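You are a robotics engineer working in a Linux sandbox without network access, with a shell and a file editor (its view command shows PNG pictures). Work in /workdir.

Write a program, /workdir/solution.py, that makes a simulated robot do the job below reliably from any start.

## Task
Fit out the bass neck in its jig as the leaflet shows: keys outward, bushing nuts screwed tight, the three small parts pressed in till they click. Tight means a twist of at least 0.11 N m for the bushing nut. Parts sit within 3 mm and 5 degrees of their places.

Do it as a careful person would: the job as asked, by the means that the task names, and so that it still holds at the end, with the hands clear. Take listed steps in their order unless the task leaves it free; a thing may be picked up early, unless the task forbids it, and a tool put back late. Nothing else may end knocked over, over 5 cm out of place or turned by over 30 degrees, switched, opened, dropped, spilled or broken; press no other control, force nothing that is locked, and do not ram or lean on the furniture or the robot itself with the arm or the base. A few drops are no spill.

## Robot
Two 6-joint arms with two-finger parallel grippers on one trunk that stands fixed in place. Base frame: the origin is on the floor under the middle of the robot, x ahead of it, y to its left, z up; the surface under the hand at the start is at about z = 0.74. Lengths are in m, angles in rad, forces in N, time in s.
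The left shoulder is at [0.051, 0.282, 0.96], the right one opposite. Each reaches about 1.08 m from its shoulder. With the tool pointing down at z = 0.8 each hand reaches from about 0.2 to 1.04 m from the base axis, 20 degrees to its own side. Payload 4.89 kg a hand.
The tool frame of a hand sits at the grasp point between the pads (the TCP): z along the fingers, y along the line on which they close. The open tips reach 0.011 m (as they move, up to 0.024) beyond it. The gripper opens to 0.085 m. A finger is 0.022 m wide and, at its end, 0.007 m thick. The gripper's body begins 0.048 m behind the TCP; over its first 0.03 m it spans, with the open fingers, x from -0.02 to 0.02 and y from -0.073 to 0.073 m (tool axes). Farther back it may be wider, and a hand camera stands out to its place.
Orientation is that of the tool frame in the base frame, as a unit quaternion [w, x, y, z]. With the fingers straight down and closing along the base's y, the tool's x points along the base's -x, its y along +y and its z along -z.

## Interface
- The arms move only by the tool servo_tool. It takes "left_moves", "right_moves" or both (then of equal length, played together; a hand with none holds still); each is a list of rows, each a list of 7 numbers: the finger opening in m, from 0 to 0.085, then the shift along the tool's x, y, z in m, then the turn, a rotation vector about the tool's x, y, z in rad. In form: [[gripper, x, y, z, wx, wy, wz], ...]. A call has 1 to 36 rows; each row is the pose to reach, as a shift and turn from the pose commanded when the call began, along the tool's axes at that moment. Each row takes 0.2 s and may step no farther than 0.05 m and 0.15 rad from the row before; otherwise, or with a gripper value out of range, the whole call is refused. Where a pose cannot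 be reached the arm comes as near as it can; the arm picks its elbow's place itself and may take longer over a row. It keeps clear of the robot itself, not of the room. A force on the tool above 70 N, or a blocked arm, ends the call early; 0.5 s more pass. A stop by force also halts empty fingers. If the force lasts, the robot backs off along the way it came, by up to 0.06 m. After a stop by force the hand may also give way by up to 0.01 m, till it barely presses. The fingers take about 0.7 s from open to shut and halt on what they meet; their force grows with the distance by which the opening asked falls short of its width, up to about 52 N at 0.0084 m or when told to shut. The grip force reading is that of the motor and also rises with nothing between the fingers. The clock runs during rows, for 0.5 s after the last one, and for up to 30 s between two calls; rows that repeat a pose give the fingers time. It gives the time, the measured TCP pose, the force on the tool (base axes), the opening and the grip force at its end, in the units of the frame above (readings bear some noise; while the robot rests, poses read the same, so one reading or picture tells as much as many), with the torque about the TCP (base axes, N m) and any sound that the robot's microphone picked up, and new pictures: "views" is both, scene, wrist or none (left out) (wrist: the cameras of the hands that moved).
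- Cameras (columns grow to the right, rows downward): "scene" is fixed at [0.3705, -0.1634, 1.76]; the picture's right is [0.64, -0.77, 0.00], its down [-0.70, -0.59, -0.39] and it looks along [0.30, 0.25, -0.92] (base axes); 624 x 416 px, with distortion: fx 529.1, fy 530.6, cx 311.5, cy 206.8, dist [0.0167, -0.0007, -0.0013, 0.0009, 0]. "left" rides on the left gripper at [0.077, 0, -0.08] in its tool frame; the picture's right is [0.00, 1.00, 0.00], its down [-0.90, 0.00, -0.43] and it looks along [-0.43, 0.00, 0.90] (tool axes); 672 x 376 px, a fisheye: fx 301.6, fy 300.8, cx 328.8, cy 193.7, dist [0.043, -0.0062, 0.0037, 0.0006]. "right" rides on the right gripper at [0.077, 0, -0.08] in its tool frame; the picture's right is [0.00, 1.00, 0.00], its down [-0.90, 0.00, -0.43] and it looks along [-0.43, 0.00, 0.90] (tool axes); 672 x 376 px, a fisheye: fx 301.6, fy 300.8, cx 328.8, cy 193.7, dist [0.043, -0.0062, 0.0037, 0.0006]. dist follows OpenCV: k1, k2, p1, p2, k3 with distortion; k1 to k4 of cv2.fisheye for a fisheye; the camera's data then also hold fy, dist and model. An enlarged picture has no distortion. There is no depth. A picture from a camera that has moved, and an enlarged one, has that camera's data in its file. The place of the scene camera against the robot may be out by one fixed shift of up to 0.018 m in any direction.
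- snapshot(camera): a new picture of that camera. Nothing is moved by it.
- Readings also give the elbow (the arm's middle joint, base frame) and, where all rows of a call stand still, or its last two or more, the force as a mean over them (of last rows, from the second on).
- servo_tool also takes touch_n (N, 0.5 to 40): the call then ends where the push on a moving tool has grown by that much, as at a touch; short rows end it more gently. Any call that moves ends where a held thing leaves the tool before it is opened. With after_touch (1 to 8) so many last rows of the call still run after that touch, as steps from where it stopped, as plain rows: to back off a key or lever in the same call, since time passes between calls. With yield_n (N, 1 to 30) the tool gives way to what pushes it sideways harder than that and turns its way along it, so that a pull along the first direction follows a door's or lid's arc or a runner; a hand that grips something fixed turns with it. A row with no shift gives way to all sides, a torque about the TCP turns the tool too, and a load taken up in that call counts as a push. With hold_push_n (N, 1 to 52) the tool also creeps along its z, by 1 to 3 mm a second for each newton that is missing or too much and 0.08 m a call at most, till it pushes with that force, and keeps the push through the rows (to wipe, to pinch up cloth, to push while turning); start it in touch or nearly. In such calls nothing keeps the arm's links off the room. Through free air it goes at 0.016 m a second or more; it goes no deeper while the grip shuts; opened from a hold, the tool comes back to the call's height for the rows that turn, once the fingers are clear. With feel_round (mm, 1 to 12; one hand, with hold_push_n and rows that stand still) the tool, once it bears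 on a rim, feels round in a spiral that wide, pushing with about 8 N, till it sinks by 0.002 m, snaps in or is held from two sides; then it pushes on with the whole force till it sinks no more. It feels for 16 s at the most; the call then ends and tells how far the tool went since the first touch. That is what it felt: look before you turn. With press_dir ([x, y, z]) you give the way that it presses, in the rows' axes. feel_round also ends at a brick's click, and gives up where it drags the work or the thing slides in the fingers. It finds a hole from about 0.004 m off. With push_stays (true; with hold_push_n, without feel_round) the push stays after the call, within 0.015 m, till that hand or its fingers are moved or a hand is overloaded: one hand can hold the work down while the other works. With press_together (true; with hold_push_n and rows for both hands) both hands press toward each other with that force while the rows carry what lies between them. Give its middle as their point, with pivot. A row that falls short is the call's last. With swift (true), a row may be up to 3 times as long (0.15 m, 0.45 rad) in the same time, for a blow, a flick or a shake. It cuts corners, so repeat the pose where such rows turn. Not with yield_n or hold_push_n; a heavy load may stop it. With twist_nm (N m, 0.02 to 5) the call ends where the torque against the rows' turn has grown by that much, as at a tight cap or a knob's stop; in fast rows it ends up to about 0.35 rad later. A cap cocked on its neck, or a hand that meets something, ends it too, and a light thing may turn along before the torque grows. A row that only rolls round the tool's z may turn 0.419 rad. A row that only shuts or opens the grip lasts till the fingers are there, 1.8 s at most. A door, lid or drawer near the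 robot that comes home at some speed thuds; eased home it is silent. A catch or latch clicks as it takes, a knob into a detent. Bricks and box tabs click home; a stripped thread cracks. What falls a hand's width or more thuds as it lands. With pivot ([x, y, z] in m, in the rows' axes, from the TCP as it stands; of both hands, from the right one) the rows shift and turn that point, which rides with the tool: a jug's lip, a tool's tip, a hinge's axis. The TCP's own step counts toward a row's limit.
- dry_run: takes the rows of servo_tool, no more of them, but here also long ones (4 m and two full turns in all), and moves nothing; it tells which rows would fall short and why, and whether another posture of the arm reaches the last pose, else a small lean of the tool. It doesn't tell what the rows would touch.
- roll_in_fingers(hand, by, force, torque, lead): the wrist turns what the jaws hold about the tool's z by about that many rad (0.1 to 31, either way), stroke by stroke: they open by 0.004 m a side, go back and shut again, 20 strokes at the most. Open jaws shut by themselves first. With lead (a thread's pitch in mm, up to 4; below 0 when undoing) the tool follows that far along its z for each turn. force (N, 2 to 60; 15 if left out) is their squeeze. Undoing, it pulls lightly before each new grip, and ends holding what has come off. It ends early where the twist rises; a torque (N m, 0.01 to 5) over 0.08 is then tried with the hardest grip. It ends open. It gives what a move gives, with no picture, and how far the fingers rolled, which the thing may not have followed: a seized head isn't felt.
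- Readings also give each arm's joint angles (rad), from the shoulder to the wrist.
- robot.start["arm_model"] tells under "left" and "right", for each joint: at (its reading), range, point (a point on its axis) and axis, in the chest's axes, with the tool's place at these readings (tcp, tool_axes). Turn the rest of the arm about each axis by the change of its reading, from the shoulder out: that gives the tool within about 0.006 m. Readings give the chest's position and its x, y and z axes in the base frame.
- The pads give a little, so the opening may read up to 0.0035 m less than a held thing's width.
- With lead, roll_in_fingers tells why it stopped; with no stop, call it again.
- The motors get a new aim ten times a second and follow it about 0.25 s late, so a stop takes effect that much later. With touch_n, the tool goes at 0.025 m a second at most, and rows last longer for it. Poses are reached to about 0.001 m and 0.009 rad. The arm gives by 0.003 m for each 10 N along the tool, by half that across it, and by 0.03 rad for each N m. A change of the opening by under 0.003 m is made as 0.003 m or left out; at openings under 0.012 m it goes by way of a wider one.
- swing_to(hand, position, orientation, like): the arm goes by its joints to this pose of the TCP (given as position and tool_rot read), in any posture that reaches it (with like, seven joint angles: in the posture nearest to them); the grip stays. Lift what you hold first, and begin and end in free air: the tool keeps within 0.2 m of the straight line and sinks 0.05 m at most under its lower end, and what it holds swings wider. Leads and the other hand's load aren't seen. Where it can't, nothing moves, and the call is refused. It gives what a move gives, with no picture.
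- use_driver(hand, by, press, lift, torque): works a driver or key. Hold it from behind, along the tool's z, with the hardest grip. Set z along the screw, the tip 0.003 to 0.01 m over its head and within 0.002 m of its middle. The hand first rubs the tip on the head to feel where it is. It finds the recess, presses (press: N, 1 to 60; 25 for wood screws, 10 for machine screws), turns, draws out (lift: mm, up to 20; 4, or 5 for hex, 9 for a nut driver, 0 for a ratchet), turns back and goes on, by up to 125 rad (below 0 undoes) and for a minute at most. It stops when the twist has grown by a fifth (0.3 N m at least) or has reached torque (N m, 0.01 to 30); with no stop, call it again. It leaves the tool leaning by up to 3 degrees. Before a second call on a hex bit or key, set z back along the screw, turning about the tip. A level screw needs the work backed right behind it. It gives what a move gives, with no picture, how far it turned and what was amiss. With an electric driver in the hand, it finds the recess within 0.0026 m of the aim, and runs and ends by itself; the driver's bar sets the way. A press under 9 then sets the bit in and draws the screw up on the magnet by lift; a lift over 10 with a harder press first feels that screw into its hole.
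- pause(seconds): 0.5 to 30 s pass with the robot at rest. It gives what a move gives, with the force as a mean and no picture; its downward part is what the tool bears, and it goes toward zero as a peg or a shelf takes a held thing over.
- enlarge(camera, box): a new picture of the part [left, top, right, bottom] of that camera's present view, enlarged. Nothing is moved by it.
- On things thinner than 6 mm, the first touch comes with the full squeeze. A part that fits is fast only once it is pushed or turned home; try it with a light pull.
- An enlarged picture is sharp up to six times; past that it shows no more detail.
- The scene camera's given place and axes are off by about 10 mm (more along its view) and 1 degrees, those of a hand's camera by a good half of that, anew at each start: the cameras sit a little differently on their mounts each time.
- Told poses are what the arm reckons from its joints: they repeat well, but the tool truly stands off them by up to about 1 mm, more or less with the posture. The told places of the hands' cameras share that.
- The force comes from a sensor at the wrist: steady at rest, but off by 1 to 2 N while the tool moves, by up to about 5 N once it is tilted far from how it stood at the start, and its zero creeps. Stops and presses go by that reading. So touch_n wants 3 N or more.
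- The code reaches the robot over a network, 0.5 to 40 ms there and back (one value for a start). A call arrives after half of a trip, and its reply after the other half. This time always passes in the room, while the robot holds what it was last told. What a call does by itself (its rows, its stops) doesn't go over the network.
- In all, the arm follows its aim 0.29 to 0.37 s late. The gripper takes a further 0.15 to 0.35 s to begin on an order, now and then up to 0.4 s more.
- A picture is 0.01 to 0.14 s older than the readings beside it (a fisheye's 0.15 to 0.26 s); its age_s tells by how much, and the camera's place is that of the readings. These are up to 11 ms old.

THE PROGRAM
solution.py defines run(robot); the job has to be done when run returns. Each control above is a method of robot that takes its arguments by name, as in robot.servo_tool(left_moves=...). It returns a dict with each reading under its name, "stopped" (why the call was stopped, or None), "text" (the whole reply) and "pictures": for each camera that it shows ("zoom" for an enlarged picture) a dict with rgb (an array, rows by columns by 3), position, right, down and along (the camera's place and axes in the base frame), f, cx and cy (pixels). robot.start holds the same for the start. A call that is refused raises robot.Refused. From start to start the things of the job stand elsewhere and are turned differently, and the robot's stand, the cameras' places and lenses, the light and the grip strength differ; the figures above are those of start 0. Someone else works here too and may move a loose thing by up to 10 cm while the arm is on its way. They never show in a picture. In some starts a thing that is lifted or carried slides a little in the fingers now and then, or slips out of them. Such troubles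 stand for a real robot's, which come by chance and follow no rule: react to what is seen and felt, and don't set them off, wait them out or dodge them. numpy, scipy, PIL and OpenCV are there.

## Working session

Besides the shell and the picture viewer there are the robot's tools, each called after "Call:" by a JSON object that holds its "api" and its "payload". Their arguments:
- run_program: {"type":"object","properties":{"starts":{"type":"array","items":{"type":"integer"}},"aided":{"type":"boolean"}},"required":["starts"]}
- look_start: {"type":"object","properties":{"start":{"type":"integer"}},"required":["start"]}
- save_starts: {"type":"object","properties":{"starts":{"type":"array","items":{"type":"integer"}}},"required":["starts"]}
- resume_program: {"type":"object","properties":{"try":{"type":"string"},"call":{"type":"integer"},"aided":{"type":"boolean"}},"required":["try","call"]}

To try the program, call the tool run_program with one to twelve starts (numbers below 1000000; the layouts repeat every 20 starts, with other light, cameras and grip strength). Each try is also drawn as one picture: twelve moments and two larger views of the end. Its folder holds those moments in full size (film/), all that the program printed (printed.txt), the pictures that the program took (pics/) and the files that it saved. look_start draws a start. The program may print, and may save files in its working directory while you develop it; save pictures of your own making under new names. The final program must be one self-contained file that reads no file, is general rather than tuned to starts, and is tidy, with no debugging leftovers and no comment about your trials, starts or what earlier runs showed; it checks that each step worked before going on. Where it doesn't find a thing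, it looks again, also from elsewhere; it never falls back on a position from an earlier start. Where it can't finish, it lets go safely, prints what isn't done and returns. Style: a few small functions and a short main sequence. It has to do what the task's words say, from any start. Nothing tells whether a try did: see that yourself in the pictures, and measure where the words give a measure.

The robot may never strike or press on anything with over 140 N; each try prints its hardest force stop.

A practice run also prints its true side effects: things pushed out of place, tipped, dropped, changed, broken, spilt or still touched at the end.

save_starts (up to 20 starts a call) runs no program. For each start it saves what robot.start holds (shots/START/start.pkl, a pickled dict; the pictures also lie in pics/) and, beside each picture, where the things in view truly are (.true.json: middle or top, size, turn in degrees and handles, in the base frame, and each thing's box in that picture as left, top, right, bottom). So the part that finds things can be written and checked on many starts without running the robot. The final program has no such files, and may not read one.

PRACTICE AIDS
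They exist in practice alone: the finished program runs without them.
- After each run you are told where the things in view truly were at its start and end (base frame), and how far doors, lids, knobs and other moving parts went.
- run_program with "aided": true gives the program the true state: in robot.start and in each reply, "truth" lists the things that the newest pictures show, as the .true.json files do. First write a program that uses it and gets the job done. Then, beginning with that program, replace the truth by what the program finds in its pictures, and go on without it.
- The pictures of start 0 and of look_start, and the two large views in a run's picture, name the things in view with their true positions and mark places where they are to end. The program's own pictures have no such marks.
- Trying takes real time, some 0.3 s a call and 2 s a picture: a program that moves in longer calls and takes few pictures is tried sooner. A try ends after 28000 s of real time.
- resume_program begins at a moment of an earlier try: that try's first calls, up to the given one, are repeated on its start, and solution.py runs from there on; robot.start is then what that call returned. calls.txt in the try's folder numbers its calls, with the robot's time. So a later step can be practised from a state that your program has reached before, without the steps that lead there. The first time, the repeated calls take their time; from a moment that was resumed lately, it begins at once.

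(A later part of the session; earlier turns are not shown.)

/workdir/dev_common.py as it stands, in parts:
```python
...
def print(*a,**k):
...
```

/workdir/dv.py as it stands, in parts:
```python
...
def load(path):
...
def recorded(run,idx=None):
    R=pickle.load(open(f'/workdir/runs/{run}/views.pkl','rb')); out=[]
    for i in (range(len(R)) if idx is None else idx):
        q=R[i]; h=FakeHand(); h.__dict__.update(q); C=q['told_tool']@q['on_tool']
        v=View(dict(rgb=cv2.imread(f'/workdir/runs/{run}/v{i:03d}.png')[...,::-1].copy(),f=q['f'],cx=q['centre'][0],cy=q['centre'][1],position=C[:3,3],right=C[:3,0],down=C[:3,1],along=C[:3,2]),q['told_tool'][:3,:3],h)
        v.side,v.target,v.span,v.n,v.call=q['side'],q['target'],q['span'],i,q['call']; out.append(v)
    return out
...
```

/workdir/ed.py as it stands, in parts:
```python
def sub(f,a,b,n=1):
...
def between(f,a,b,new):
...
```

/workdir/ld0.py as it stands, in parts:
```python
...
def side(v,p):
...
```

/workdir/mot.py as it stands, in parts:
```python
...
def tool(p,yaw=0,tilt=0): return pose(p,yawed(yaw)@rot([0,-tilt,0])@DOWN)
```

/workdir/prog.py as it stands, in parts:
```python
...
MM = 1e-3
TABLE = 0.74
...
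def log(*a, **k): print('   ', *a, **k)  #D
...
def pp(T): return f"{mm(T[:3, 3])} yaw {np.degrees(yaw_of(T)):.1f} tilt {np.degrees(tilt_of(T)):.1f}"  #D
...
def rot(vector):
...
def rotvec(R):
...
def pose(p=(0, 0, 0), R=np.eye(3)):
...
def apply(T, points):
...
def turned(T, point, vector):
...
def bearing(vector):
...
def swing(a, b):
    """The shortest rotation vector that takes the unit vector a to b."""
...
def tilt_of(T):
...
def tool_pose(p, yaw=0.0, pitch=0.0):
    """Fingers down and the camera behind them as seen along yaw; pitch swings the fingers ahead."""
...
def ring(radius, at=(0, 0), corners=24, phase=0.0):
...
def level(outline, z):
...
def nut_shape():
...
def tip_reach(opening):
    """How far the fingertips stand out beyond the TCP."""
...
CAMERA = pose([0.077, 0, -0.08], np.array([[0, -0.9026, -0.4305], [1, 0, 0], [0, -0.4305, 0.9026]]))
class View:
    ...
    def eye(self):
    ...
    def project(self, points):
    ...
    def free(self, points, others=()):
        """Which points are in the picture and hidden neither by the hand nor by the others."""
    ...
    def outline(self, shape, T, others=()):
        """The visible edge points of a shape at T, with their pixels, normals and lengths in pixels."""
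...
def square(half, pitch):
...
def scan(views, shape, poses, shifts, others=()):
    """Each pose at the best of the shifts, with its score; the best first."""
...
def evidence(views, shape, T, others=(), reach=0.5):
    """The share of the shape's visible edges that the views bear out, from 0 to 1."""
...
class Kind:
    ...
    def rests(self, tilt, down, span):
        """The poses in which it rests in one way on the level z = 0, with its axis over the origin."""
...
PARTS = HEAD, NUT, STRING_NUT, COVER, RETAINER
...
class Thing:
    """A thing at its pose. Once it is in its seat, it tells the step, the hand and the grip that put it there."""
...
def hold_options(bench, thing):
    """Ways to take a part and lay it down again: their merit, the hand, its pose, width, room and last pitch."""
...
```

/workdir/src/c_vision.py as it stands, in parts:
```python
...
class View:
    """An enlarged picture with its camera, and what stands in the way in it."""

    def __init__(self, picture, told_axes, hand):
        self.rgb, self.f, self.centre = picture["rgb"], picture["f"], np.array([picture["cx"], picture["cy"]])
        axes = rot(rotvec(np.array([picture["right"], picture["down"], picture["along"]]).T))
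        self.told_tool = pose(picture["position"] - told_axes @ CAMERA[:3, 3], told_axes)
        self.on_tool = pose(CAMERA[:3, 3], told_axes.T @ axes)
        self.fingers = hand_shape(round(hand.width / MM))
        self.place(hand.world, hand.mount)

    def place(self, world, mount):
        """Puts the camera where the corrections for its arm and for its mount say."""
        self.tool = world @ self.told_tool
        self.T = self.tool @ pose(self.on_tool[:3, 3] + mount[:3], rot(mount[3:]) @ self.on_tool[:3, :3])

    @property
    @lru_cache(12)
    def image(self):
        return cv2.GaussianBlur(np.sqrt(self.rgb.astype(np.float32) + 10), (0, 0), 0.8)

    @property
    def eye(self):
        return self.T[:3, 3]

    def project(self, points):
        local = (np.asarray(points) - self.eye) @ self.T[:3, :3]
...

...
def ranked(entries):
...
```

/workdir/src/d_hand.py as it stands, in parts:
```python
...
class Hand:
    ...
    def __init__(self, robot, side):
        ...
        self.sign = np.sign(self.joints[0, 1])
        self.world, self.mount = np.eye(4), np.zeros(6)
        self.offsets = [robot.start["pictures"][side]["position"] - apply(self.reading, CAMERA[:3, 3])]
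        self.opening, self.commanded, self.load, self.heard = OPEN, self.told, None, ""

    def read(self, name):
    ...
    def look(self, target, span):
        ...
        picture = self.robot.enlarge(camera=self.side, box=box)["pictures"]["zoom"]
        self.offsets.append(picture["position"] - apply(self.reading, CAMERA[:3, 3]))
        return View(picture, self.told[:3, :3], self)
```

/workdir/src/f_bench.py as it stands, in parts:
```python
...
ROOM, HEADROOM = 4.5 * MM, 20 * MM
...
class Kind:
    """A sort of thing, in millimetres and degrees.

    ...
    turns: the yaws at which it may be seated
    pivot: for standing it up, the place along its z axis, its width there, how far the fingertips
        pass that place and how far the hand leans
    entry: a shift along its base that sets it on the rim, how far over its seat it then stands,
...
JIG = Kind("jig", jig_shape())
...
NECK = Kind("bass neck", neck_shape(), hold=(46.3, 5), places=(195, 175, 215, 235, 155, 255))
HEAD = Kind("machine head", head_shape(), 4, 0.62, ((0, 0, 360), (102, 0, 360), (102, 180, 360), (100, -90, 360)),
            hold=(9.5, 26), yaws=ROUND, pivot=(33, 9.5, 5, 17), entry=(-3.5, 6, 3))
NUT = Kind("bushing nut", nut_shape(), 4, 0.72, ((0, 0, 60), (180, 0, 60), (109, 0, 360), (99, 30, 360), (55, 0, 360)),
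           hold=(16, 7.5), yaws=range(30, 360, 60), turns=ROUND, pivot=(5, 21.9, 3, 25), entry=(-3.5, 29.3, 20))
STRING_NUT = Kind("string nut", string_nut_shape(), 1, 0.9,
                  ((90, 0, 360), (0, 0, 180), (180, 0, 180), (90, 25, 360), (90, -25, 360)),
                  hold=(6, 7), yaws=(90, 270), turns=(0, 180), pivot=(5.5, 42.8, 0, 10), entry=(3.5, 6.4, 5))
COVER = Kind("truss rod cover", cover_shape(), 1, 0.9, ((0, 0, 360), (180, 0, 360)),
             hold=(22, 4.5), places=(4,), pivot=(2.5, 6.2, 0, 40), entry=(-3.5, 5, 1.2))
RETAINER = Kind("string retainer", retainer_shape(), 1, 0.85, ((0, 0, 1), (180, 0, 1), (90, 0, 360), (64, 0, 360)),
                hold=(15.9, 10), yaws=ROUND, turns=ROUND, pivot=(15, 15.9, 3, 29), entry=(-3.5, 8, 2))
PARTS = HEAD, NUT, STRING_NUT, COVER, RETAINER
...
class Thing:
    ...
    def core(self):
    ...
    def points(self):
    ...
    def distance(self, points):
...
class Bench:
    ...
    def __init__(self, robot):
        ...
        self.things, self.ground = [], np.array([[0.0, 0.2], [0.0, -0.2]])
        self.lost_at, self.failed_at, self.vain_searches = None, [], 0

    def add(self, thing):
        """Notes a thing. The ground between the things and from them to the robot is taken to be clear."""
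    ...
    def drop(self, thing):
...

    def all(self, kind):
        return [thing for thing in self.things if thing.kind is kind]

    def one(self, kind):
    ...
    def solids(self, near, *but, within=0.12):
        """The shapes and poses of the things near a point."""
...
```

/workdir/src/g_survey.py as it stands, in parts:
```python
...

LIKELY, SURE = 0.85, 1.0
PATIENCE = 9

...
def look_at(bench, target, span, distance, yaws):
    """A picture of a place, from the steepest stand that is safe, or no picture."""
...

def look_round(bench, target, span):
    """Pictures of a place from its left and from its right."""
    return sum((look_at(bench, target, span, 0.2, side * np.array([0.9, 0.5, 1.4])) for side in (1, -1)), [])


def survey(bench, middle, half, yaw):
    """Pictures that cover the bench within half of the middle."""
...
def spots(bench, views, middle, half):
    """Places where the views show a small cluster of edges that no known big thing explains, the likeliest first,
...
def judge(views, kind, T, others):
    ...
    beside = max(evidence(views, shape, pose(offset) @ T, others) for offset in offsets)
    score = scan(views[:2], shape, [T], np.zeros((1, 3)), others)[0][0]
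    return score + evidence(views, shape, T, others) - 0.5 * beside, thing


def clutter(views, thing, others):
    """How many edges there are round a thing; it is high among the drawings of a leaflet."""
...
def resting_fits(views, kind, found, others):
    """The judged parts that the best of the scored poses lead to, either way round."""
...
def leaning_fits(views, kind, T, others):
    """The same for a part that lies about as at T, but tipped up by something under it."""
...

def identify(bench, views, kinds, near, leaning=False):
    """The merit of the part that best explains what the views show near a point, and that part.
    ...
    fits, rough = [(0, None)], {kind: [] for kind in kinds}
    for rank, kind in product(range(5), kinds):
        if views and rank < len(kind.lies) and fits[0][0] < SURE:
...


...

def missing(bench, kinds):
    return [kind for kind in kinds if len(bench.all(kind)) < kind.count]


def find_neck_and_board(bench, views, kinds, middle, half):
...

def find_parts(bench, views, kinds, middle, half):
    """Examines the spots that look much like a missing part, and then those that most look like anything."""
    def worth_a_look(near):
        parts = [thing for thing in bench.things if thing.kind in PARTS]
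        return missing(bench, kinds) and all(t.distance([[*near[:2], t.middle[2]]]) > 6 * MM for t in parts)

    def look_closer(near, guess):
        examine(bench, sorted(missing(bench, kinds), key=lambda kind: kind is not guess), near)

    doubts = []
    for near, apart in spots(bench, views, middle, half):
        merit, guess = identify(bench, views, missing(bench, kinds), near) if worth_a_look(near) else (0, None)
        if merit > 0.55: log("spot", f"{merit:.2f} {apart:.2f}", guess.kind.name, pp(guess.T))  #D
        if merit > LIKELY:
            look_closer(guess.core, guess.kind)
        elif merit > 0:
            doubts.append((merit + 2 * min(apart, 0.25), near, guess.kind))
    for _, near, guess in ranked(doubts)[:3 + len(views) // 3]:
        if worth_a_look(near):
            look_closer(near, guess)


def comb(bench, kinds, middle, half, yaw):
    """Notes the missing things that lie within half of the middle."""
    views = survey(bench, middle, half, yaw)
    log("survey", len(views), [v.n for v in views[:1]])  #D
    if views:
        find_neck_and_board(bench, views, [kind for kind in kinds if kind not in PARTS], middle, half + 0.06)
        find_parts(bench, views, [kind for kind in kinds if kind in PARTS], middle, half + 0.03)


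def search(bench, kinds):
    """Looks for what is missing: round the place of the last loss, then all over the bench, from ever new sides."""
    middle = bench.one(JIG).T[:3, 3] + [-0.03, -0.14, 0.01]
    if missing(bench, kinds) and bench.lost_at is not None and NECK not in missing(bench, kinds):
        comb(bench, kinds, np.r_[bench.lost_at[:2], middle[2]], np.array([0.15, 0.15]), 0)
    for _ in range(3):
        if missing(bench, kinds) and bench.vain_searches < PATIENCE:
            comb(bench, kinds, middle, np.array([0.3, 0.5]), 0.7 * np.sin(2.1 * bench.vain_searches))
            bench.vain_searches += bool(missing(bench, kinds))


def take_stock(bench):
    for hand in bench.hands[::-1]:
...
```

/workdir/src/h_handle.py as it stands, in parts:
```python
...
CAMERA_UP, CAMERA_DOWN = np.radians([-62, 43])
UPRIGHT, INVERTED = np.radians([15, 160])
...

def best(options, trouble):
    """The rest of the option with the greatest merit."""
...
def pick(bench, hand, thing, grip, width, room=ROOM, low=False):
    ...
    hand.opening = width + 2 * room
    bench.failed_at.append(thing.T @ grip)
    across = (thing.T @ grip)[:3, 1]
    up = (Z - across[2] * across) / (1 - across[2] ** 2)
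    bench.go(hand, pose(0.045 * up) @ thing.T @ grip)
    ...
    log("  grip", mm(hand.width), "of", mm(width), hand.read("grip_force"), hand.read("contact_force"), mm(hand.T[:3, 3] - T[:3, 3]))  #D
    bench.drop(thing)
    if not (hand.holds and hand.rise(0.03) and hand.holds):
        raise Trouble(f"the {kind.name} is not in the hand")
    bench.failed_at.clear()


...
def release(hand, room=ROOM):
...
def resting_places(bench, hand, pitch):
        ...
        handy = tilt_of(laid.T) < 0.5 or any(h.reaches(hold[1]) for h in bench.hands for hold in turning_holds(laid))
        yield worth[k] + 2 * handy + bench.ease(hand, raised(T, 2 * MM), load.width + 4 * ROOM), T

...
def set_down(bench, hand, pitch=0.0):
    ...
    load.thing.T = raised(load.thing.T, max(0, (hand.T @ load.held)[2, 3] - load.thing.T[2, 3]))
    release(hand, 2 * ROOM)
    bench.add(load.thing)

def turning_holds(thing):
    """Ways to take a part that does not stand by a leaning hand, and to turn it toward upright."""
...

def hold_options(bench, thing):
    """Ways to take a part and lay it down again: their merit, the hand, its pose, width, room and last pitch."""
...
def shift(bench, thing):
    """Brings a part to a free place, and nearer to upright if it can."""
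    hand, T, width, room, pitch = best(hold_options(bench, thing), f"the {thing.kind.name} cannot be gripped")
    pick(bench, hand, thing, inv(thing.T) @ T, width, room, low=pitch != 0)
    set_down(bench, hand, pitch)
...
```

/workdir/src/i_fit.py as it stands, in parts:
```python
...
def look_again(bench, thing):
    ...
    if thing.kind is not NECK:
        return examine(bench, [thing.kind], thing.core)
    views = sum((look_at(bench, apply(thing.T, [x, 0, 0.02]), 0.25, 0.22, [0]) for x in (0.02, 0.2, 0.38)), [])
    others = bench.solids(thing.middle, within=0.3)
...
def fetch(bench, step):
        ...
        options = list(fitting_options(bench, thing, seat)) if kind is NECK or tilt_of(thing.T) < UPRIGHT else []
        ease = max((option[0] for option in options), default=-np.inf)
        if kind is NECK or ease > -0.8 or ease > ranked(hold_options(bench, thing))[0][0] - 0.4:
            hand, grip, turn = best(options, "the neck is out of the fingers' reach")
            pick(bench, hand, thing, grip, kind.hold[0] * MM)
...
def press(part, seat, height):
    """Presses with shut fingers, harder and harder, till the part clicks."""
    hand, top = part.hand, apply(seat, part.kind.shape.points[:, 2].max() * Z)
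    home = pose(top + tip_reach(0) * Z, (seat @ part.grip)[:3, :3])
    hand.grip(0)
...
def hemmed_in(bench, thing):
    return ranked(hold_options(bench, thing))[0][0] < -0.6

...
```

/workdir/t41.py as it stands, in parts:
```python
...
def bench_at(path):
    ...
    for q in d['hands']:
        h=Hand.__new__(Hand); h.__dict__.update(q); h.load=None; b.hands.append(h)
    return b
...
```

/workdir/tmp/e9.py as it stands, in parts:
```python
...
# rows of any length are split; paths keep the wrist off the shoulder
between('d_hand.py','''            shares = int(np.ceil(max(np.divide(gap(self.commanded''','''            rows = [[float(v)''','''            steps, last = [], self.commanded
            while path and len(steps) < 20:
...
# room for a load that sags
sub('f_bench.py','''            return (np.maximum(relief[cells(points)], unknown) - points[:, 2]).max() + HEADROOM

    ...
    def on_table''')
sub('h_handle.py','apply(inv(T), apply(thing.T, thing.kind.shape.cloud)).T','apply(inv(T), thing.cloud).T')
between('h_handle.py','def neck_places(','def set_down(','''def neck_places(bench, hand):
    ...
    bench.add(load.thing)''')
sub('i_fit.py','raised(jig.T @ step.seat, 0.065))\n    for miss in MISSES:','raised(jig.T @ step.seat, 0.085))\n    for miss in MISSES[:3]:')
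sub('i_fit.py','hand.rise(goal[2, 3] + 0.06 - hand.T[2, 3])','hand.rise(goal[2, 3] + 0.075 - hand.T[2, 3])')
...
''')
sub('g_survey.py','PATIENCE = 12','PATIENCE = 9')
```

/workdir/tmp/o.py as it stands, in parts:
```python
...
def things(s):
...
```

```bash
cd /workdir && python3 - <<'E'
import pickle,glob,numpy as np
np.set_printoptions(suppress=True,precision=2,linewidth=200)
for p in sorted(glob.glob('runs/02[78]*/state00.pkl')+glob.glob('runs/033*/state00.pkl')):
    d=pickle.load(open(p,'rb')); R=pickle.load(open(p.replace('state00','views'),'rb'))
    for h in d['hands']:
        o=np.array(h['offsets'][1:]); Rs=[q['told_tool'][:3,:3] for q in R if q['side']==h['side']][:len(o)]
        out=[]
        for n in (13,len(o)):
            A=np.concatenate([0.1*np.eye(6,7)]+[np.c_[np.eye(3),r,v] for r,v in list(zip(Rs,o))[:n]])
            out.append(np.linalg.lstsq(A[:,:6],A[:,6],rcond=None)[0]*1e3)
        print(p.split('/')[1],h['side'][0],out[0],out[1],'res',(A[6:,:6]@out[1]-A[6:,6]*1e3).std().round(2))
E
```

```text
027_start46 l [ 0.09 -1.81 -0.08 -0.09  0.08  0.03] [ 0.07 -1.82 -0.03 -0.08  0.03  0.21] res 0.15
027_start46 r [-1.2   1.13 -1.08 -0.08 -0.05  0.21] [-1.18  1.17 -1.2  -0.07  0.01  0.13] res 0.17
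027_start47 l [ 1.21  0.73  0.35 -0.06  0.02  0.44] [ 1.2   0.71  0.03 -0.08 -0.01  0.19] res 0.16
027_start47 r [-0.35 -1.07 -0.94 -0.07  0.01  0.07] [-0.38 -1.07 -0.88 -0.05  0.01  0.11] res 0.14
027_start48 l [-0.06  1.75 -0.08 -0.01  0.03  0.15] [-0.02  1.73 -0.13 -0.06  0.01  0.12] res 0.15
027_start48 r [ 0.94 -1.18 -1.26 -0.09  0.04 -0.09] [ 0.96 -1.12 -1.18 -0.08  0.03  0.06] res 0.14
027_start49 l [ 0.19  1.55 -0.4   0.    0.02 -0.11] [ 0.13  1.7  -0.37 -0.12  0.   -0.14] res 0.16
027_start49 r [ 0.88 -1.25 -1.03 -0.09 -0.01  0.15] [ 0.87 -1.17 -1.16 -0.05  0.03  0.1 ] res 0.18
027_start50 l [ 0.97 -1.18  0.06 -0.09  0.    0.26] [ 0.96 -1.24  0.07 -0.03 -0.01  0.25] res 0.16
027_start50 r [-1.31  0.26 -1.1  -0.2  -0.02 -0.06] [-1.29  0.3  -1.08 -0.09 -0.03  0.01] res 0.15
027_start53 l [-0.36 -1.31 -0.07 -0.12  0.07  0.04] [-0.35 -1.35 -0.19 -0.11  0.04 -0.03] res 0.18
027_start53 r [-0.52  0.95 -0.99 -0.07 -0.01  0.01] [-0.53  0.97 -0.93 -0.07  0.02  0.07] res 0.14
028_start55 l [-1.85 -0.08 -0.03 -0.04 -0.07  0.22] [-1.92 -0.04  0.02 -0.02 -0.04  0.25] res 0.17
028_start55 r [ 1.08  1.27 -1.33 -0.07  0.02 -0.02] [ 1.13  1.21 -1.47 -0.05  0.02 -0.13] res 0.16
028_start57 l [ 1.66 -0.23  0.05 -0.07  0.08  0.2 ] [ 1.67 -0.18  0.07 -0.06  0.04  0.23] res 0.15
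028_start57 r [-1.33 -0.89 -1.64 -0.19 -0.07 -0.34] [-1.25 -0.89 -1.51 -0.14 -0.02 -0.21] res 0.18
028_start69 l [ 0.08 -1.46 -0.03 -0.14 -0.02  0.13] [ 0.06 -1.49  0.04 -0.11  0.05  0.22] res 0.18
028_start69 r [-0.96  0.75 -1.16 -0.09  0.02 -0.03] [-0.94  0.79 -1.09 -0.13  0.02 -0.02] res 0.16
028_start70 l [ 1.46  0.1   0.19 -0.08  0.01  0.25] [ 1.43  0.12  0.22 -0.03 -0.    0.37] res 0.16
028_start70 r [-0.82 -0.86 -0.71 -0.07 -0.06  0.3 ] [-0.81 -0.83 -0.93 -0.05 -0.12  0.08] res 0.2
033_start101 l [ 1.69  0.9  -0.18 -1.34  0.02  2.61] [ 1.67  0.92  0.07 -1.28  0.03  2.92] res 0.17
033_start101 r [-0.48 -1.62 -1.2  -0.11  0.05  0.08] [-0.51 -1.57 -1.21 -0.09  0.06  0.13] res 0.17
033_start119 l [-0.97  1.59 -0.15 -0.08 -0.03  0.05] [-0.91  1.57  0.02 -0.05 -0.04  0.22] res 0.17
033_start119 r [ 1.43 -0.38 -1.29 -0.08 -0.09 -0.06] [ 1.42 -0.43 -1.07 -0.06 -0.09  0.18] res 0.15
```

Call:
{"api": "save_starts", "payload": {"starts": [900,901,902,903,904,905,906,907,908,909,910,911,912,913,914,915,916,917,918,919]}}

```text
shots/900: start.pkl, pics/000_scene.true.json, pics/000_right.true.json, pics/000_left.true.json
shots/901: start.pkl, pics/000_scene.true.json, pics/000_right.true.json, pics/000_left.true.json
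shots/902: start.pkl, pics/000_scene.true.json, pics/000_right.true.json, pics/000_left.true.json
shots/903: start.pkl, pics/000_scene.true.json, pics/000_right.true.json, pics/000_left.true.json
shots/904: start.pkl, pics/000_scene.true.json, pics/000_right.true.json, pics/000_left.true.json
shots/905: start.pkl, pics/000_scene.true.json, pics/000_right.true.json, pics/000_left.true.json
shots/906: start.pkl, pics/000_scene.true.json, pics/000_right.true.json, pics/000_left.true.json
shots/907: start.pkl, pics/000_scene.true.json, pics/000_right.true.json, pics/000_left.true.json
shots/908: start.pkl, pics/000_scene.true.json, pics/000_right.true.json, pics/000_left.true.json
shots/909: start.pkl, pics/000_scene.true.json, pics/000_right.true.json, pics/000_left.true.json
shots/910: start.pkl, pics/000_scene.true.json, pics/000_right.true.json, pics/000_left.true.json
shots/911: start.pkl, pics/000_scene.true.json, pics/000_right.true.json, pics/000_left.true.json
shots/912: start.pkl, pics/000_scene.true.json, pics/000_right.true.json, pics/000_left.true.json
shots/913: start.pkl, pics/000_scene.true.json, pics/000_right.true.json, pics/000_left.true.json
shots/914: start.pkl, pics/000_scene.true.json, pics/000_right.true.json, pics/000_left.true.json
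shots/915: start.pkl, pics/000_scene.true.json, pics/000_right.true.json, pics/000_left.true.json
shots/916: start.pkl, pics/000_scene.true.json, pics/000_right.true.json, pics/000_left.true.json
shots/917: start.pkl, pics/000_scene.true.json, pics/000_right.true.json, pics/000_left.true.json
shots/918: start.pkl, pics/000_scene.true.json, pics/000_right.true.json, pics/000_left.true.json
shots/919: start.pkl, pics/000_scene.true.json, pics/000_right.true.json, pics/000_left.true.json
```

```bash
cd /workdir && python3 - <<'E'
import pickle,glob,numpy as np
from prog import *
np.set_printoptions(suppress=True,precision=1,linewidth=200)
for p in sorted(glob.glob('shots/*/start.pkl'),key=lambda p:int(p.split('/')[1])):
    s=pickle.load(open(p,'rb')); row=[]
    for k in ('left','right'):
        T=pose(s[k+'_position'],Rotation.from_quat(np.array(s[k+'_tool_rot'])[[1,2,3,0]]).as_matrix()); q=s['pictures'][k]
        A=np.array([q['right'],q['down'],q['along']]).T
        row+=[(np.array(q['position'])-apply(T,CAMERA[:3,3]))*1e3, np.degrees(rotvec(rot(rotvec(A))@inv((T@CAMERA)[:3,:3])))]
    print(p.split('/')[1],*row)
E
```

```text
0 [ 1.6 -1.3 -0.2] [-0.   0.  -0.1] [-1.4 -0.4 -1.2] [ 0.1 -0.  -0.1]
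1 [-1.7 -0.2 -0.1] [-0.1 -0.   0. ] [ 1.4  1.1 -1.3] [ 0.1 -0.   0. ]
2 [-0.9  1.6 -0.5] [-0.  0. -0.] [ 1.3 -0.5 -1.2] [ 0. -0.  0.]
3 [ 0.5 -1.6 -0. ] [-0.1  0.1  0.1] [-0.7  0.3 -0.8] [-0.   0.1 -0. ]
4 [ 0.8  1.7 -0.2] [-0.1 -0.  -0.1] [ 0.4 -1.3 -1. ] [-0.   0.1 -0. ]
5 [0.8 1.6 0. ] [ 0.1 -0.   0.1] [ 0.5 -1.6 -1.4] [ 0.1  0.  -0. ]
6 [-2.   0.5 -0.8] [0.1 0.  0. ] [ 1.   0.2 -0.9] [ 0.1 -0.   0. ]
7 [-1.8 -0.3 -0.1] [-0.1 -0.   0.1] [ 1.   1.1 -1.3] [-0.1  0.   0. ]
8 [-1.4 -1.2 -0.3] [ 0.1 -0.  -0. ] [ 0.2  1.6 -1.3] [ 0. -0.  0.]
9 [-0.3 -1.2 -0.2] [-0.  0.  0.] [-0.4  1.3 -1.1] [ 0. -0.  0.]
10 [ 0.2 -1.3 -0.3] [-0.   0.  -0.1] [-1.1  0.8 -1.1] [-0.   0.1 -0. ]
11 [-1.   0.4  0. ] [0. 0. 0.] [ 1.2  0.1 -1.2] [0. 0. 0.]
12 [ 1.9  0.7 -0.2] [-0.   0.1 -0. ] [-0.8 -1.2 -1.1] [-0.  0.  0.]
13 [-1.7 -1.4 -0. ] [ 0.  0. -0.] [ 0.6  1.9 -1.4] [ 0.1  0.  -0. ]
14 [-0.1 -1.4 -0.1] [ 0.   0.1 -0.1] [-0.4  1.  -0.9] [-0.  0. -0.]
15 [ 0.8  0.9 -0.4] [-0.1 -0.  -0.1] [-0.1 -1.2 -0.9] [-0.   0.1 -0. ]
16 [-0.8  1.2 -0.4] [-0.   0.   0.1] [ 1.3 -0.5 -1.2] [-0.   0.   0.2]
17 [ 1.1  0.5 -0.2] [0.  0.1 0.1] [-0.3 -1.1 -1. ] [0.  0.1 0.1]
18 [-1.3 -1.2 -0.3] [-0.1  0.1  0.1] [ 0.3  1.6 -1. ] [-0.   0.1 -0. ]
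19 [-0.2 -1.2 -0.4] [-0.   0.1  0. ] [-0.9  0.6 -1.2] [-0.   0.   0.2]
900 [ 0.8 -1.4  0. ] [ 0.1 -0.1  0. ] [-0.8  0.7 -1. ] [ 0.1 -0.1 -0. ]
901 [-1.3  0.5  0.1] [ 0.   0.  -0.1] [ 1.1  0.5 -0.7] [ 0.1 -0.  -0.1]
902 [-0.3 -1.7 -0.1] [-0.1  0.1  0. ] [-0.1  1.  -1.8] [-0.   0.1 -0. ]
903 [ 1.7 -0.7  0.1] [0.  0.1 0.1] [-1.3 -0.3 -1.2] [0.1 0.1 0.1]
904 [ 1.8 -0.3 -0.1] [-0.  -0.1 -0. ] [-0.9 -0.5 -1.1] [ 0.  -0.   0.1]
905 [ 0.7  1.3 -0.4] [-0.1 -0.1 -0.1] [ 1.2 -1.1 -2.5] [-0.  0. -0.]
906 [ 1.2 -0.7 -0.1] [-0.   0.1  0.1] [-1.2  0.  -1. ] [-0.1  0.1  0. ]
907 [ 1.4 -0.1 -0.5] [0.  0.1 0. ] [-1.  -1.  -1.2] [0.  0.1 0.1]
908 [ 0.7 -1.4 -0.2] [0.1 0.  0.1] [-1.1  0.8 -1. ] [0.1 0.  0.1]
909 [ 0.7 -1.1 -0.2] [ 0.  -0.  -0.1] [-1.2  0.  -1. ] [-0. -0. -0.]
910 [-1.3 -0.5 -0.2] [-0.   0.1  0.1] [ 0.7  1.  -0.8] [0.1 0.  0.1]
911 [-0.1 -1.  -0.3] [-0.1 -0.1 -0. ] [-0.9  0.7 -1.2] [-0.1 -0.  -0. ]
912 [-1.2 -1.  -0.3] [-0.1  0.1  0.1] [ 0.3  1.4 -1.2] [-0.1  0.1  0.1]
913 [-0.6 -1.5 -0.2] [-0.  -0.  -0.1] [-0.7  1.  -1. ] [-0. -0.  0.]
914 [ 0.6 -2.1 -0.2] [ 0.1 -0.1  0.1] [-1.   0.9 -1.3] [ 0.1 -0.   0. ]
915 [-0.9  1.5 -0.4] [0.1 0.1 0. ] [ 1.7 -0.  -1.3] [0.  0.  0.1]
916 [ 1.6 -1.4 -0.7] [-0.  -0.   0.1] [-1.6  0.1 -1.6] [ 0. -0. -0.]
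917 [ 0.5 -1.1 -0.3] [-0.   0.1  0.1] [-0.2  0.2 -3. ] [0.  0.  0.1]
918 [-0.9  0.4  0. ] [-0.   0.1  0.1] [ 1.4  0.3 -1. ] [0.1 0.1 0. ]
919 [ 0.  -2.   0.1] [0.  0.1 0. ] [-0.9  1.2 -1.4] [0.  0.1 0. ]
```

```bash
cd /workdir && python3 - <<'E'
from ed import sub
sub('d_hand.py','''        self.offsets = [robot.start["pictures"][side]["position"] - apply(self.reading, CAMERA[:3, 3])]
''','''        self.terms = 0.1 * np.eye(6, 7)
        self.learn_offset(robot.start["pictures"][side])
''')
sub('d_hand.py','''    @property
    def told(self):
        """The reading, less the offset by which it stands off the camera's told place."""
        return pose(np.mean(self.offsets, 0)) @ self.reading
''','''    def learn_offset(self, picture):
        """Of the camera's told offset from the reading, one part turns with the tool. Notes the other part."""
        T = self.reading
        self.terms = np.r_[self.terms, np.c_[np.eye(3), T[:3, :3], picture["position"] - apply(T, CAMERA[:3, 3])]]
        self.offset = np.linalg.lstsq(self.terms[:, :6], self.terms[:, 6], rcond=None)[0][:3]

    @property
    def told(self):
        return pose(self.offset) @ self.reading
''')
sub('d_hand.py','''        self.offsets.append(picture["position"] - apply(self.reading, CAMERA[:3, 3]))
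        return View(picture, self.told[:3, :3], self)
''','''        self.learn_offset(picture)
        return View(picture, self)
''')
sub('c_vision.py','''    def __init__(self, picture, told_axes, hand):''','''    def __init__(self, picture, hand):''')
sub('c_vision.py','''        self.told_tool = pose(picture["position"] - told_axes @ CAMERA[:3, 3], told_axes)
        self.on_tool = pose(CAMERA[:3, 3], told_axes.T @ axes)
''','''        self.told_tool, self.on_tool = hand.told, inv(hand.told) @ pose(picture["position"], axes)
''')
s=open('dv.py').read()
s=s.replace("along=C[:3,2]),q['told_tool'][:3,:3],h)","along=C[:3,2]),h)").replace("C=q['told_tool']@q['on_tool']","C=q['told_tool']@q['on_tool']; h.told=q['told_tool']")
open('dv.py','w').write(s)
s=open('t41.py').read()
s=s.replace("h.load=None; b.hands","h.load=None; h.offset=q['offset'] if 'offset' in q else np.mean(q['offsets'],0); b.hands")
open('t41.py','w').write(s)
E
python3 build.py; cat > t47.py <<'E'
from t41 import *
b=bench_at('033_start119/state13'); b.things=[t for t in b.things if t.kind not in PARTS or t.step]
for kind in PARTS:
    for lie in kind.lies:
        if lie[0]<15: continue
        row=[]
        for yaw in range(0,360,60):
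            T=pose([.4,0,TABLE],rot(np.radians(yaw)*Z))@kind.rests(*lie)[0]; t=Thing(kind,T); b.things.append(t)
            o=ranked(hold_options(b,t))[0]; b.things.pop()
            row.append(f'{o[0]:.1f}{o[1].side[0]} w{o[3]*1e3:.1f} p{np.degrees(o[5]):.0f}')
        print(kind.name,lie,row,flush=True)
E
python3 t47.py
```

```text
machine head (102, 0, 360) ['2.9l w9.5 p-62', '3.0l w9.5 p-62', '3.1l w9.5 p-62', '3.0r w9.5 p-62', '3.1r w9.5 p-62', '3.0r w9.5 p-62']
machine head (102, 180, 360) ['2.9l w9.5 p-62', '3.0l w9.5 p-62', '3.1l w9.5 p-62', '3.0r w9.5 p-62', '3.1r w9.5 p-62', '3.0r w9.5 p-62']Traceback (most recent call last):
  File "/workdir/t47.py", line 9, in <module>
    o=ranked(hold_options(b,t))[0]; b.things.pop()
             ~~~~~~~~~~~~^^^^^
  File "/workdir/prog.py", line 1383, in hold_options
    holds = [*pinches(thing), *(turning_holds(thing) if tilt_of(thing.T) > UPRIGHT else ())]
            ^^^^^^^^^^^^^^^^^^^^^^^^^^^^^^^^^^^^^^^^^^^^^^^^^^^^^^^^^^^^^^^^^^^^^^^^^^^^^^^^
  File "/workdir/prog.py", line 1376, in pinches
    width = np.ptp(across)
    return _methods._ptp(a, axis=axis, out=out, **kwargs)
           ~~~~~~~~~~~~~^^^^^^^^^^^^^^^^^^^^^^^^^^^^^^^^^
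    umr_maximum(a, axis, None, out, keepdims),
    ~~~~~~~~~~~^^^^^^^^^^^^^^^^^^^^^^^^^^^^^^
ValueError: zero-size array to reduction operation maximum which has no identity
```

```bash
cd /workdir && python3 - <<'E'
from ed import sub,between
between('h_handle.py','def turning_holds(thing):','def hold_options','''def closing(thing, T):
    """Gives the tool's pose round what lies between fingertips at T, and the width of that, if they hold it well."""
    x, y, z = apply(inv(T), thing.cloud).T
    across, inner = (y[(abs(x) < 11 * MM - margin) & (z < -margin)] for margin in (0, 1.5 * MM))
    if len(inner) and np.ptp(inner) > max(5 * MM, np.ptp(across) - 3 * MM):
        width = np.ptp(across)
        yield T @ pose([0, across.min() + width / 2, -tip_reach(width)]), width


def turning_holds(thing):
    """Ways to take a part that does not stand by a leaning hand, and to turn it toward upright."""
    tilt, inverted = tilt_of(thing.T), tilt_of(thing.T) > INVERTED
    (along, depth), lean = np.multiply(thing.kind.pivot[:2], MM), np.radians(thing.kind.pivot[2])
    point = apply(thing.T, along * Z)
    height = point[2] - max(thing.points[:, 2].min(), TABLE) - depth * np.cos(lean)
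    tops = bearing(thing.T[:3, 2 - 2 * inverted]) + np.radians([*thing.kind.turns, 180] if inverted else [0])
    for top, side, above in product(tops, (1, -1), (0.5 * MM, 3.5 * MM)):
        aside = max(-6 * MM, 11 * MM - (height - above) / np.sin(lean))
        pitch = np.clip(side * (lean - tilt), CAMERA_UP, CAMERA_DOWN)
        left = tilt - abs(pitch - side * lean)
        tips = tool_pose(point, top + np.pi * (side > 0), side * lean) @ pose([-side * aside, 0, depth])
        for T, width in closing(thing, tips) if aside < 9 * MM and (left < 0.45 or inverted) else ():
            yield 4 - left - 100 * above, T, width, pitch


def pinches(thing):
    """Ways to take a part from straight above, also with the fingers off its middle, and to leave it as it lies."""
    tilt = tilt_of(thing.T)
    ahead = bearing(thing.T[:3, 2 if UPRIGHT < tilt < INVERTED else 0])
    any_way = thing.kind.is_round and not UPRIGHT < tilt < INVERTED
    usual = thing.T[2, 3] + thing.kind.hold[1] * MM if tilt < UPRIGHT else thing.core[2] - 2 * MM
    heights = {usual, np.clip(thing.points[:, 2].max() - 4 * MM, usual, usual + 4 * MM)}
    for yaw, aside, tips in product(range(0, 360, 15 if any_way else 90), (0, -7 * MM, 7 * MM), heights):
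        for T, width in closing(thing, tool_pose([*thing.core[:2], tips], ahead + np.radians(yaw)) @ pose(aside * X)):
            yield -30 * abs(aside) - 40 * (tips - usual), T, width, 0


''')
sub('f_bench.py',"pivot=(33, 9.5, 5, 17)","pivot=(33, 5, 17)")
sub('f_bench.py',"pivot=(5, 21.9, 3, 25)","pivot=(5, 3, 25)")
sub('f_bench.py',"pivot=(5.5, 42.8, 0, 10)","pivot=(5.5, 0, 10)")
sub('f_bench.py',"pivot=(2.5, 6.2, 0, 40)","pivot=(2.5, 1.5, 40)")
sub('f_bench.py',"pivot=(15, 15.9, 3, 29)","pivot=(15, 3, 29)")
sub('f_bench.py',"""the place along its z axis, its width there, how far the fingertips
        pass that place and how far the hand leans""","""the place along its z axis, how far the fingertips pass that place,
        and how far the hand leans""")
sub('f_bench.py',"((0, 0, 360), (180, 0, 360)),\n","((0, 0, 360), (180, 0, 360), (90, 97, 360), (90, -97, 360)),\n")
sub('f_bench.py','''NUT = Kind("bushing nut", nut_shape(), 4, 0.72, ((0, 0, 60), (180, 0, 60), (109, 0, 360), (99, 30, 360), (55, 0, 360)),
''','''NUT = Kind("bushing nut", nut_shape(), 4, 0.72,
           ((0, 0, 60), (180, 0, 60), (109, 0, 360), (99, 30, 360), (60, 0, 360), (60, 30, 360)),
''')
sub('g_survey.py',"product(range(5), kinds)","product(range(6), kinds)")
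E
python3 build.py; python3 t47.py
```

```text
machine head (102, 0, 360) ['2.8l w9.5 p-62', '2.9l w9.5 p-62', '3.0l w9.5 p-62', '3.0r w9.5 p-62', '3.0r w9.5 p-62', '2.9r w9.5 p-62']
machine head (102, 180, 360) ['2.8l w9.5 p-62', '2.9l w9.5 p-62', '3.0l w9.5 p-62', '3.0r w9.5 p-62', '3.0r w9.5 p-62', '2.9r w9.5 p-62']
machine head (100, -90, 360) ['2.8l w9.5 p-62', '3.0l w9.5 p-62', '3.0l w9.5 p-62', '3.0r w9.5 p-62', '3.0r w9.5 p-62', '3.0r w9.5 p-62']
bushing nut (180, 0, 60) ['2.3r w21.9 p-62', '2.3r w21.9 p-62', '2.3r w21.9 p-62', '2.3r w21.9 p-62', '2.3r w21.9 p-62', '2.3r w21.9 p-62']
bushing nut (109, 0, 360) ['3.4l w21.9 p-62', '3.5l w21.9 p-62', '3.6l w21.9 p-62', '3.5r w21.9 p-62', '3.6r w21.9 p-62', '3.5r w21.9 p-62']
bushing nut (99, 30, 360) ['3.5l w21.9 p-62', '3.7l w21.9 p-62', '3.7l w21.9 p-62', '3.7r w21.9 p-62', '3.7r w21.9 p-62', '3.7r w21.9 p-62']
bushing nut (60, 0, 360) ['3.9r w21.9 p35', '3.9r w21.9 p35', '3.9l w21.9 p-35', '3.9r w21.9 p-35', '3.9r w21.9 p-35', '3.9l w21.9 p35']
bushing nut (60, 30, 360) ['3.9r w21.9 p35', '3.9r w21.9 p35', '3.9l w21.9 p-35', '3.9r w21.9 p-35', '3.9r w21.9 p-35', '3.9l w21.9 p35']
string nut (90, 0, 360) ['3.4l w42.8 p-62', '3.6l w42.8 p-62', '3.6l w42.8 p-62', '3.6r w42.8 p-62', '3.6r w42.8 p-62', '3.6r w42.8 p-62']
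string nut (180, 0, 180) ['2.0r w42.8 p-62', '2.1r w42.8 p-62', '2.1l w42.8 p-62', '2.0r w42.8 p-62', '2.1r w42.8 p-62', '2.1l w42.8 p-62']
string nut (90, 25, 360) ['3.1r w28.7 p-62', '3.2l w28.7 p-62', '3.3l w28.7 p-62', '3.3l w28.7 p-62', '3.3r w28.7 p-62', '3.2r w28.7 p-62']
string nut (90, -25, 360) ['3.1l w28.7 p-62', '3.2l w28.7 p-62', '3.3l w28.7 p-62', '3.3r w28.7 p-62', '3.3r w28.7 p-62', '3.2r w28.7 p-62']
truss rod cover (180, 0, 360) ['-0.7l w15.4 p0', '-0.7l w15.4 p0', '-0.7r w15.4 p0', '-0.7l w15.4 p0', '-0.7l w15.4 p0', '-0.7r w15.4 p0']
truss rod cover (90, 97, 360) ['3.8l w35.0 p43', '3.8r w35.0 p43', '3.9l w35.0 p-50', '3.9r w35.0 p-50', '3.9r w35.0 p-50', '3.9r w35.0 p-50']
truss rod cover (90, -97, 360) ['3.8r w35.0 p43', '3.8r w35.0 p43', '3.9l w35.0 p-50', '3.9l w35.0 p-50', '3.9r w35.0 p-50', '3.9r w35.0 p-50']
string retainer (180, 0, 1) ['-0.3r w12.9 p0', '-0.3r w12.9 p0', '-0.3r w12.9 p0', '-0.3r w12.9 p0', '-0.3r w12.9 p0', '-0.3r w12.9 p0']
string retainer (90, 0, 360) ['3.4r w15.9 p43', '3.7l w15.9 p-61', '3.7l w15.9 p-61', '3.7r w15.9 p-61', '3.7r w15.9 p-61', '3.7r w15.9 p-61']
string retainer (64, 0, 360) ['3.7r w15.9 p35', '3.7r w15.9 p35', '3.7l w15.9 p-35', '3.7r w15.9 p-35', '3.7r w15.9 p-35', '3.7l w15.9 p35']
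```

```bash
cd /workdir && python3 - <<'E'
from ed import sub,between
sub('h_handle.py','''        for T, width in closing(thing, tips) if aside < 9 * MM and (left < 0.45 or inverted) else ():
''','''        true_to_faces = thing.kind.is_round or abs(tips[:3, 1] @ thing.T[:3, :2]).max() > 0.98
        for T, width in closing(thing, tips) if aside < 11 * MM and (true_to_faces and left < 0.45 or inverted) else ():
''')
sub('f_bench.py',"pivot=(2.5, 1.5, 40)","pivot=(1, 1.5, 40)")
E
python3 build.py; python3 t47.py | tail -11
```

```text
bushing nut (60, 30, 360) ['3.9r w21.9 p35', '3.9r w21.9 p35', '3.9l w21.9 p-35', '3.9r w21.9 p-35', '3.9r w21.9 p-35', '3.9l w21.9 p35']
string nut (90, 0, 360) ['3.4l w42.8 p-62', '3.6l w42.8 p-62', '3.6l w42.8 p-62', '3.6r w42.8 p-62', '3.6r w42.8 p-62', '3.6r w42.8 p-62']
string nut (180, 0, 180) ['2.0r w42.8 p-62', '2.1r w42.8 p-62', '2.1l w42.8 p-62', '2.0r w42.8 p-62', '2.1r w42.8 p-62', '2.1l w42.8 p-62']
string nut (90, 25, 360) ['-0.0l w11.0 p0', '-0.0l w11.0 p0', '-0.0r w11.0 p0', '-0.0l w11.0 p0', '-0.0l w11.0 p0', '-0.0r w11.0 p0']
string nut (90, -25, 360) ['-0.0l w11.0 p0', '-0.0l w11.0 p0', '-0.0r w11.0 p0', '-0.0l w11.0 p0', '-0.0l w11.0 p0', '-0.0r w11.0 p0']
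truss rod cover (180, 0, 360) ['1.5r w6.2 p-62', '1.6r w6.2 p-62', '1.6l w6.2 p-62', '1.5r w6.2 p-62', '1.6r w6.2 p-62', '1.6l w6.2 p-62']
truss rod cover (90, 97, 360) ['3.8l w35.1 p43', '3.8r w35.1 p43', '3.9l w35.1 p-50', '3.9r w35.1 p-50', '3.9r w35.1 p-50', '3.8r w35.1 p-50']
truss rod cover (90, -97, 360) ['3.8r w35.1 p43', '3.8r w35.1 p43', '3.9l w35.1 p-50', '3.9l w35.1 p-50', '3.9r w35.1 p-50', '3.8r w35.1 p-50']
string retainer (180, 0, 1) ['2.2r w15.9 p-62', '2.2r w15.9 p-62', '2.2r w15.9 p-62', '2.2r w15.9 p-62', '2.2r w15.9 p-62', '2.2r w15.9 p-62']
string retainer (90, 0, 360) ['3.4r w15.9 p43', '3.7l w15.9 p-61', '3.7l w15.9 p-61', '3.7r w15.9 p-61', '3.7r w15.9 p-61', '3.7r w15.9 p-61']
string retainer (64, 0, 360) ['3.7r w15.9 p35', '3.7r w15.9 p35', '3.7l w15.9 p-35', '3.7r w15.9 p-35', '3.7r w15.9 p-35', '3.7l w15.9 p35']
```

```bash
cd /workdir && python3 - <<'E'
from ed import sub,between
sub('g_survey.py','''LIKELY, SURE = 0.85, 1.0
''','''LIKELY, SURE, DOUBT = 0.85, 1.0, 0.2
''')
sub('g_survey.py','''def look_round(bench, target, span):
    """Pictures of a place from its left and from its right."""
    return sum((look_at(bench, target, span, 0.2, side * np.array([0.9, 0.5, 1.4])) for side in (1, -1)), [])
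''','''def look_round(bench, target, span, yaws=(0.9, 0.5, 1.4)):
    """Pictures of a place from its left and from its right."""
    return sum((look_at(bench, target, span, 0.2, side * np.array(yaws)) for side in (1, -1)), [])
''')
sub('g_survey.py','''    score = scan(views[:2], shape, [T], np.zeros((1, 3)), others)[0][0]
    return score + evidence(views, shape, T, others) - 0.5 * beside, thing
''','''    score = scan(views, shape, [T], np.zeros((1, 3)), others)[0][0]
    shown, whole = (sum(len(view.outline(shape, T, hiding)[0]) for view in views) for hiding in (others, ()))
    return (score + evidence(views, shape, T, others) - 0.5 * beside) * min(1, 1.7 * shown / (whole + 1)), thing
''')
between('g_survey.py','def identify(','def missing(','''def identify(bench, views, kinds, near, leaning=False, last=None):
    """The merit of the part that best explains what the views show near a point, and that part.
    With leaning, it may also rest otherwise than it would on a level top. Last is the part as it was last seen."""
    others, levels = bench.solids(near, within=0.07), bench.levels(near)
    views = [view for view in views if view.free(near + level(ring(0.015, corners=4), 0)).all()]
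    views = sorted(views, key=lambda view: norm(view.project(near) - view.centre))[:4]
    fits, rough = [(0, None)], {kind: [] for kind in kinds}
    if views and last:
        fits = ranked([*fits, *resting_fits(views, last.kind, [(1, last.T)], others)])
    for rank, kind in product(range(6), kinds):
        if views and rank < len(kind.lies) and fits[0][0] < SURE:
            poses = [pose([*near[:2], height]) @ T for height in levels for T in kind.rests(*kind.lies[rank])]
            found = scan(views[:2], kind.shape, poses, square(0.019, 1.5 * MM))
            fits = ranked([*fits, *resting_fits(views, kind, found, others)])
            rough[kind] = ranked(rough[kind] + found[:2])
    for rank, kind in product(range(3), kinds):
        if views and leaning and fits[0][0] < SURE - 0.12:
            fits = ranked([*fits, *leaning_fits(views, kind, rough[kind][rank][1], others)])
    merit, thing = fits[0]
    return merit and merit - 1.5 * max(0, clutter(views, thing, others) - 0.22), thing


def examine(bench, kinds, near, last=None):
    """Looks closely at a place, and from more sides if in doubt. Gives by how much the likeliest part
    passes its proof, and that part, which is noted if it passes. It counts for it that it is where it was,
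    and against it that the fingers have come for it in vain."""
    views = look_round(bench, near, 0.12)
    merit, thing = identify(bench, views, kinds, near, True, last)
    log("examine", f"{merit:.2f}", thing and (thing.kind.name, pp(thing.T)), [v.n for v in views])  #D
    if thing and -1.5 * DOUBT < merit - thing.kind.proof < DOUBT:
        views += look_round(bench, thing.core, 0.12, (2.3, 1.9, 0.2))
        merit, thing = identify(bench, views, kinds, thing.core, True, thing)
        log("  more", f"{merit:.2f}", thing and (thing.kind.name, pp(thing.T)), [v.n for v in views])  #D
    if not thing:
        return -1, None
    stays = bool(last) and norm(last.core - thing.core) < 6 * MM
    in_vain = min(2, sum(norm(place - thing.core) < 15 * MM for place in bench.sought_at))
    margin = merit - thing.kind.proof + DOUBT * (1.25 * stays - 0.75 * in_vain - (len(views) < 2))
    if tilt_of(thing.T) < 0.07:
        thing.T = turned(thing.T, thing.middle, swing(thing.T[:3, 2], Z))
    if margin > 0:
        bench.add(thing)
    return margin, thing


''')
between('g_survey.py','def find_parts(','def take_stock(','''def find_parts(bench, views, kinds, middle, half):
    """Examines the spots that look much like a missing part, and then those that most look like anything.
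    Gives what has nearly passed."""
    def worth_a_look(near):
        parts = [thing for thing in bench.things if thing.kind in PARTS]
        return missing(bench, kinds) and all(t.distance([[*near[:2], t.middle[2]]]) > 6 * MM for t in parts)

    def look_closer(near, guess):
        examined.append(examine(bench, sorted(missing(bench, kinds), key=lambda kind: kind is not guess), near))

    doubts, examined = [], []
    for near, apart in spots(bench, views, middle, half):
        merit, guess = identify(bench, views, missing(bench, kinds), near) if worth_a_look(near) else (0, None)
        if merit > 0.55: log("spot", f"{merit:.2f} {apart:.2f}", guess.kind.name, pp(guess.T))  #D
        if merit > LIKELY:
            look_closer(guess.core, guess.kind)
        elif merit > 0:
            doubts.append((merit + 2 * min(apart, 0.25), near, guess.kind))
    for _, near, guess in ranked(doubts)[:3 + len(views) // 3]:
        if worth_a_look(near):
            look_closer(near, guess)
    return [thing for margin, thing in ranked(examined) if -DOUBT < margin <= 0]


def comb(bench, kinds, middle, half, yaw):
    """Notes the missing things that lie within half of the middle; gives the doubtful ones."""
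    views = survey(bench, middle, half, yaw)
    log("survey", len(views), [v.n for v in views[:1]])  #D
    if not views:
        return []
    find_neck_and_board(bench, views, [kind for kind in kinds if kind not in PARTS], middle, half + 0.06)
    return find_parts(bench, views, [kind for kind in kinds if kind in PARTS], middle, half + 0.03)


def search(bench, kinds):
    """Looks for what is missing: round the place of the last loss, then all over the bench, from ever new sides.
    If that is in vain, the likeliest thing near that place gets the benefit of the doubt."""
    middle, doubtful = bench.one(JIG).T[:3, 3] + [-0.03, -0.14, 0.01], []
    if missing(bench, kinds) and bench.lost_at is not None and NECK not in missing(bench, kinds):
        doubtful = comb(bench, kinds, np.r_[bench.lost_at[:2], middle[2]], np.array([0.15, 0.15]), 0)
    for _ in range(3):
        if missing(bench, kinds) and bench.vain_searches < PATIENCE:
            comb(bench, kinds, middle, np.array([0.3, 0.5]), 0.7 * np.sin(2.1 * bench.vain_searches))
            bench.vain_searches += bool(missing(bench, kinds))
        if doubtful and doubtful[0].kind in missing(bench, kinds):
            log("adopt", doubtful[0].kind.name, pp(doubtful[0].T))  #D
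            bench.add(doubtful[0])
        doubtful = []


''')
sub('f_bench.py',"self.lost_at, self.failed_at, self.vain_searches = None, [], 0","self.lost_at, self.sought_at, self.failed_at, self.vain_searches = None, [], [], 0")
sub('h_handle.py','''    bench.failed_at.append(thing.T @ grip)
''','''    bench.failed_at.append(thing.T @ grip)
    bench.give_up(thing)
''')
sub('h_handle.py','''    bench.drop(thing)
    if not (hand.holds''','''    if not (hand.holds''')
sub('h_handle.py',"    bench.failed_at.clear()\n","    bench.failed_at, bench.sought_at = [], []\n")
sub('f_bench.py','''    def all(self, kind):''','''    def give_up(self, thing):
        """Forgets a thing that the fingers come for."""
        self.drop(thing)
        self.sought_at.append(thing.core)

    def all(self, kind):''')
sub('h_handle.py','''    hand, T, width, room, pitch = best(hold_options(bench, thing), f"the {thing.kind.name} cannot be gripped")
''','''    options = hold_options(bench, thing)
    if top(options) == -np.inf:
        bench.give_up(thing)
    hand, T, width, room, pitch = best(options, f"the {thing.kind.name} cannot be gripped")
''')
sub('h_handle.py','''def best(options, trouble):''','''def top(options):
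    return max((option[0] for option in options), default=-np.inf)


def best(options, trouble):''')
sub('h_handle.py','''    tops = bearing(thing.T[:3, 2 - 2 * inverted]) + np.radians([*thing.kind.turns, 180] if inverted else [0])
    for top, side, above in product(tops, (1, -1), (0.5 * MM, 3.5 * MM)):''','''    yaws = bearing(thing.T[:3, 0 if inverted else 2]) + np.radians([*thing.kind.turns, 180] if inverted else [0])
    for yaw, side, above in product(yaws, (1, -1), (0.5 * MM, 3.5 * MM)):''')
sub('h_handle.py',"tool_pose(point, top + np.pi","tool_pose(point, yaw + np.pi")
sub('i_fit.py','''        return examine(bench, [thing.kind], thing.core)
''','''        margin, thing = examine(bench, [thing.kind], thing.core, thing)
        return thing if margin > 0 else None
''')
sub('i_fit.py','''        ease = max((option[0] for option in options), default=-np.inf)
        if kind is NECK or ease > -0.8 or ease > ranked(hold_options(bench, thing))[0][0] - 0.4:
''','''        if kind is NECK or top(options) > -0.8 or top(options) > top(hold_options(bench, thing)) - 0.4:
''')
sub('i_fit.py',"return ranked(hold_options(bench, thing))[0][0] < -0.6","return top(hold_options(bench, thing)) < -0.6")
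sub('i_fit.py','''    hand, top = part.hand, apply(seat, part.kind.shape.points[:, 2].max() * Z)
    home = pose(top + tip_reach(0) * Z,''','''    hand, crown = part.hand, apply(seat, part.kind.shape.points[:, 2].max() * Z)
    home = pose(crown + tip_reach(0) * Z,''')
sub('h_handle.py',"release(hand, 2 * ROOM)","release(hand, 3 * ROOM)")
sub('h_handle.py',"load.width + 4 * ROOM), T","load.width + 6 * ROOM), T")
E
python3 build.py; grep -n "release(hand, 3\|def release" -A3 src/h_handle.py | head -20
```

```text
81:def release(hand, room=ROOM):
82-    hand.grip(hand.load.width + 2 * room)
83-    hand.load = None
84-    hand.rise(0.04)
--
130:    release(hand, 3 * ROOM)
131-    bench.add(load.thing)
132-
133-
```

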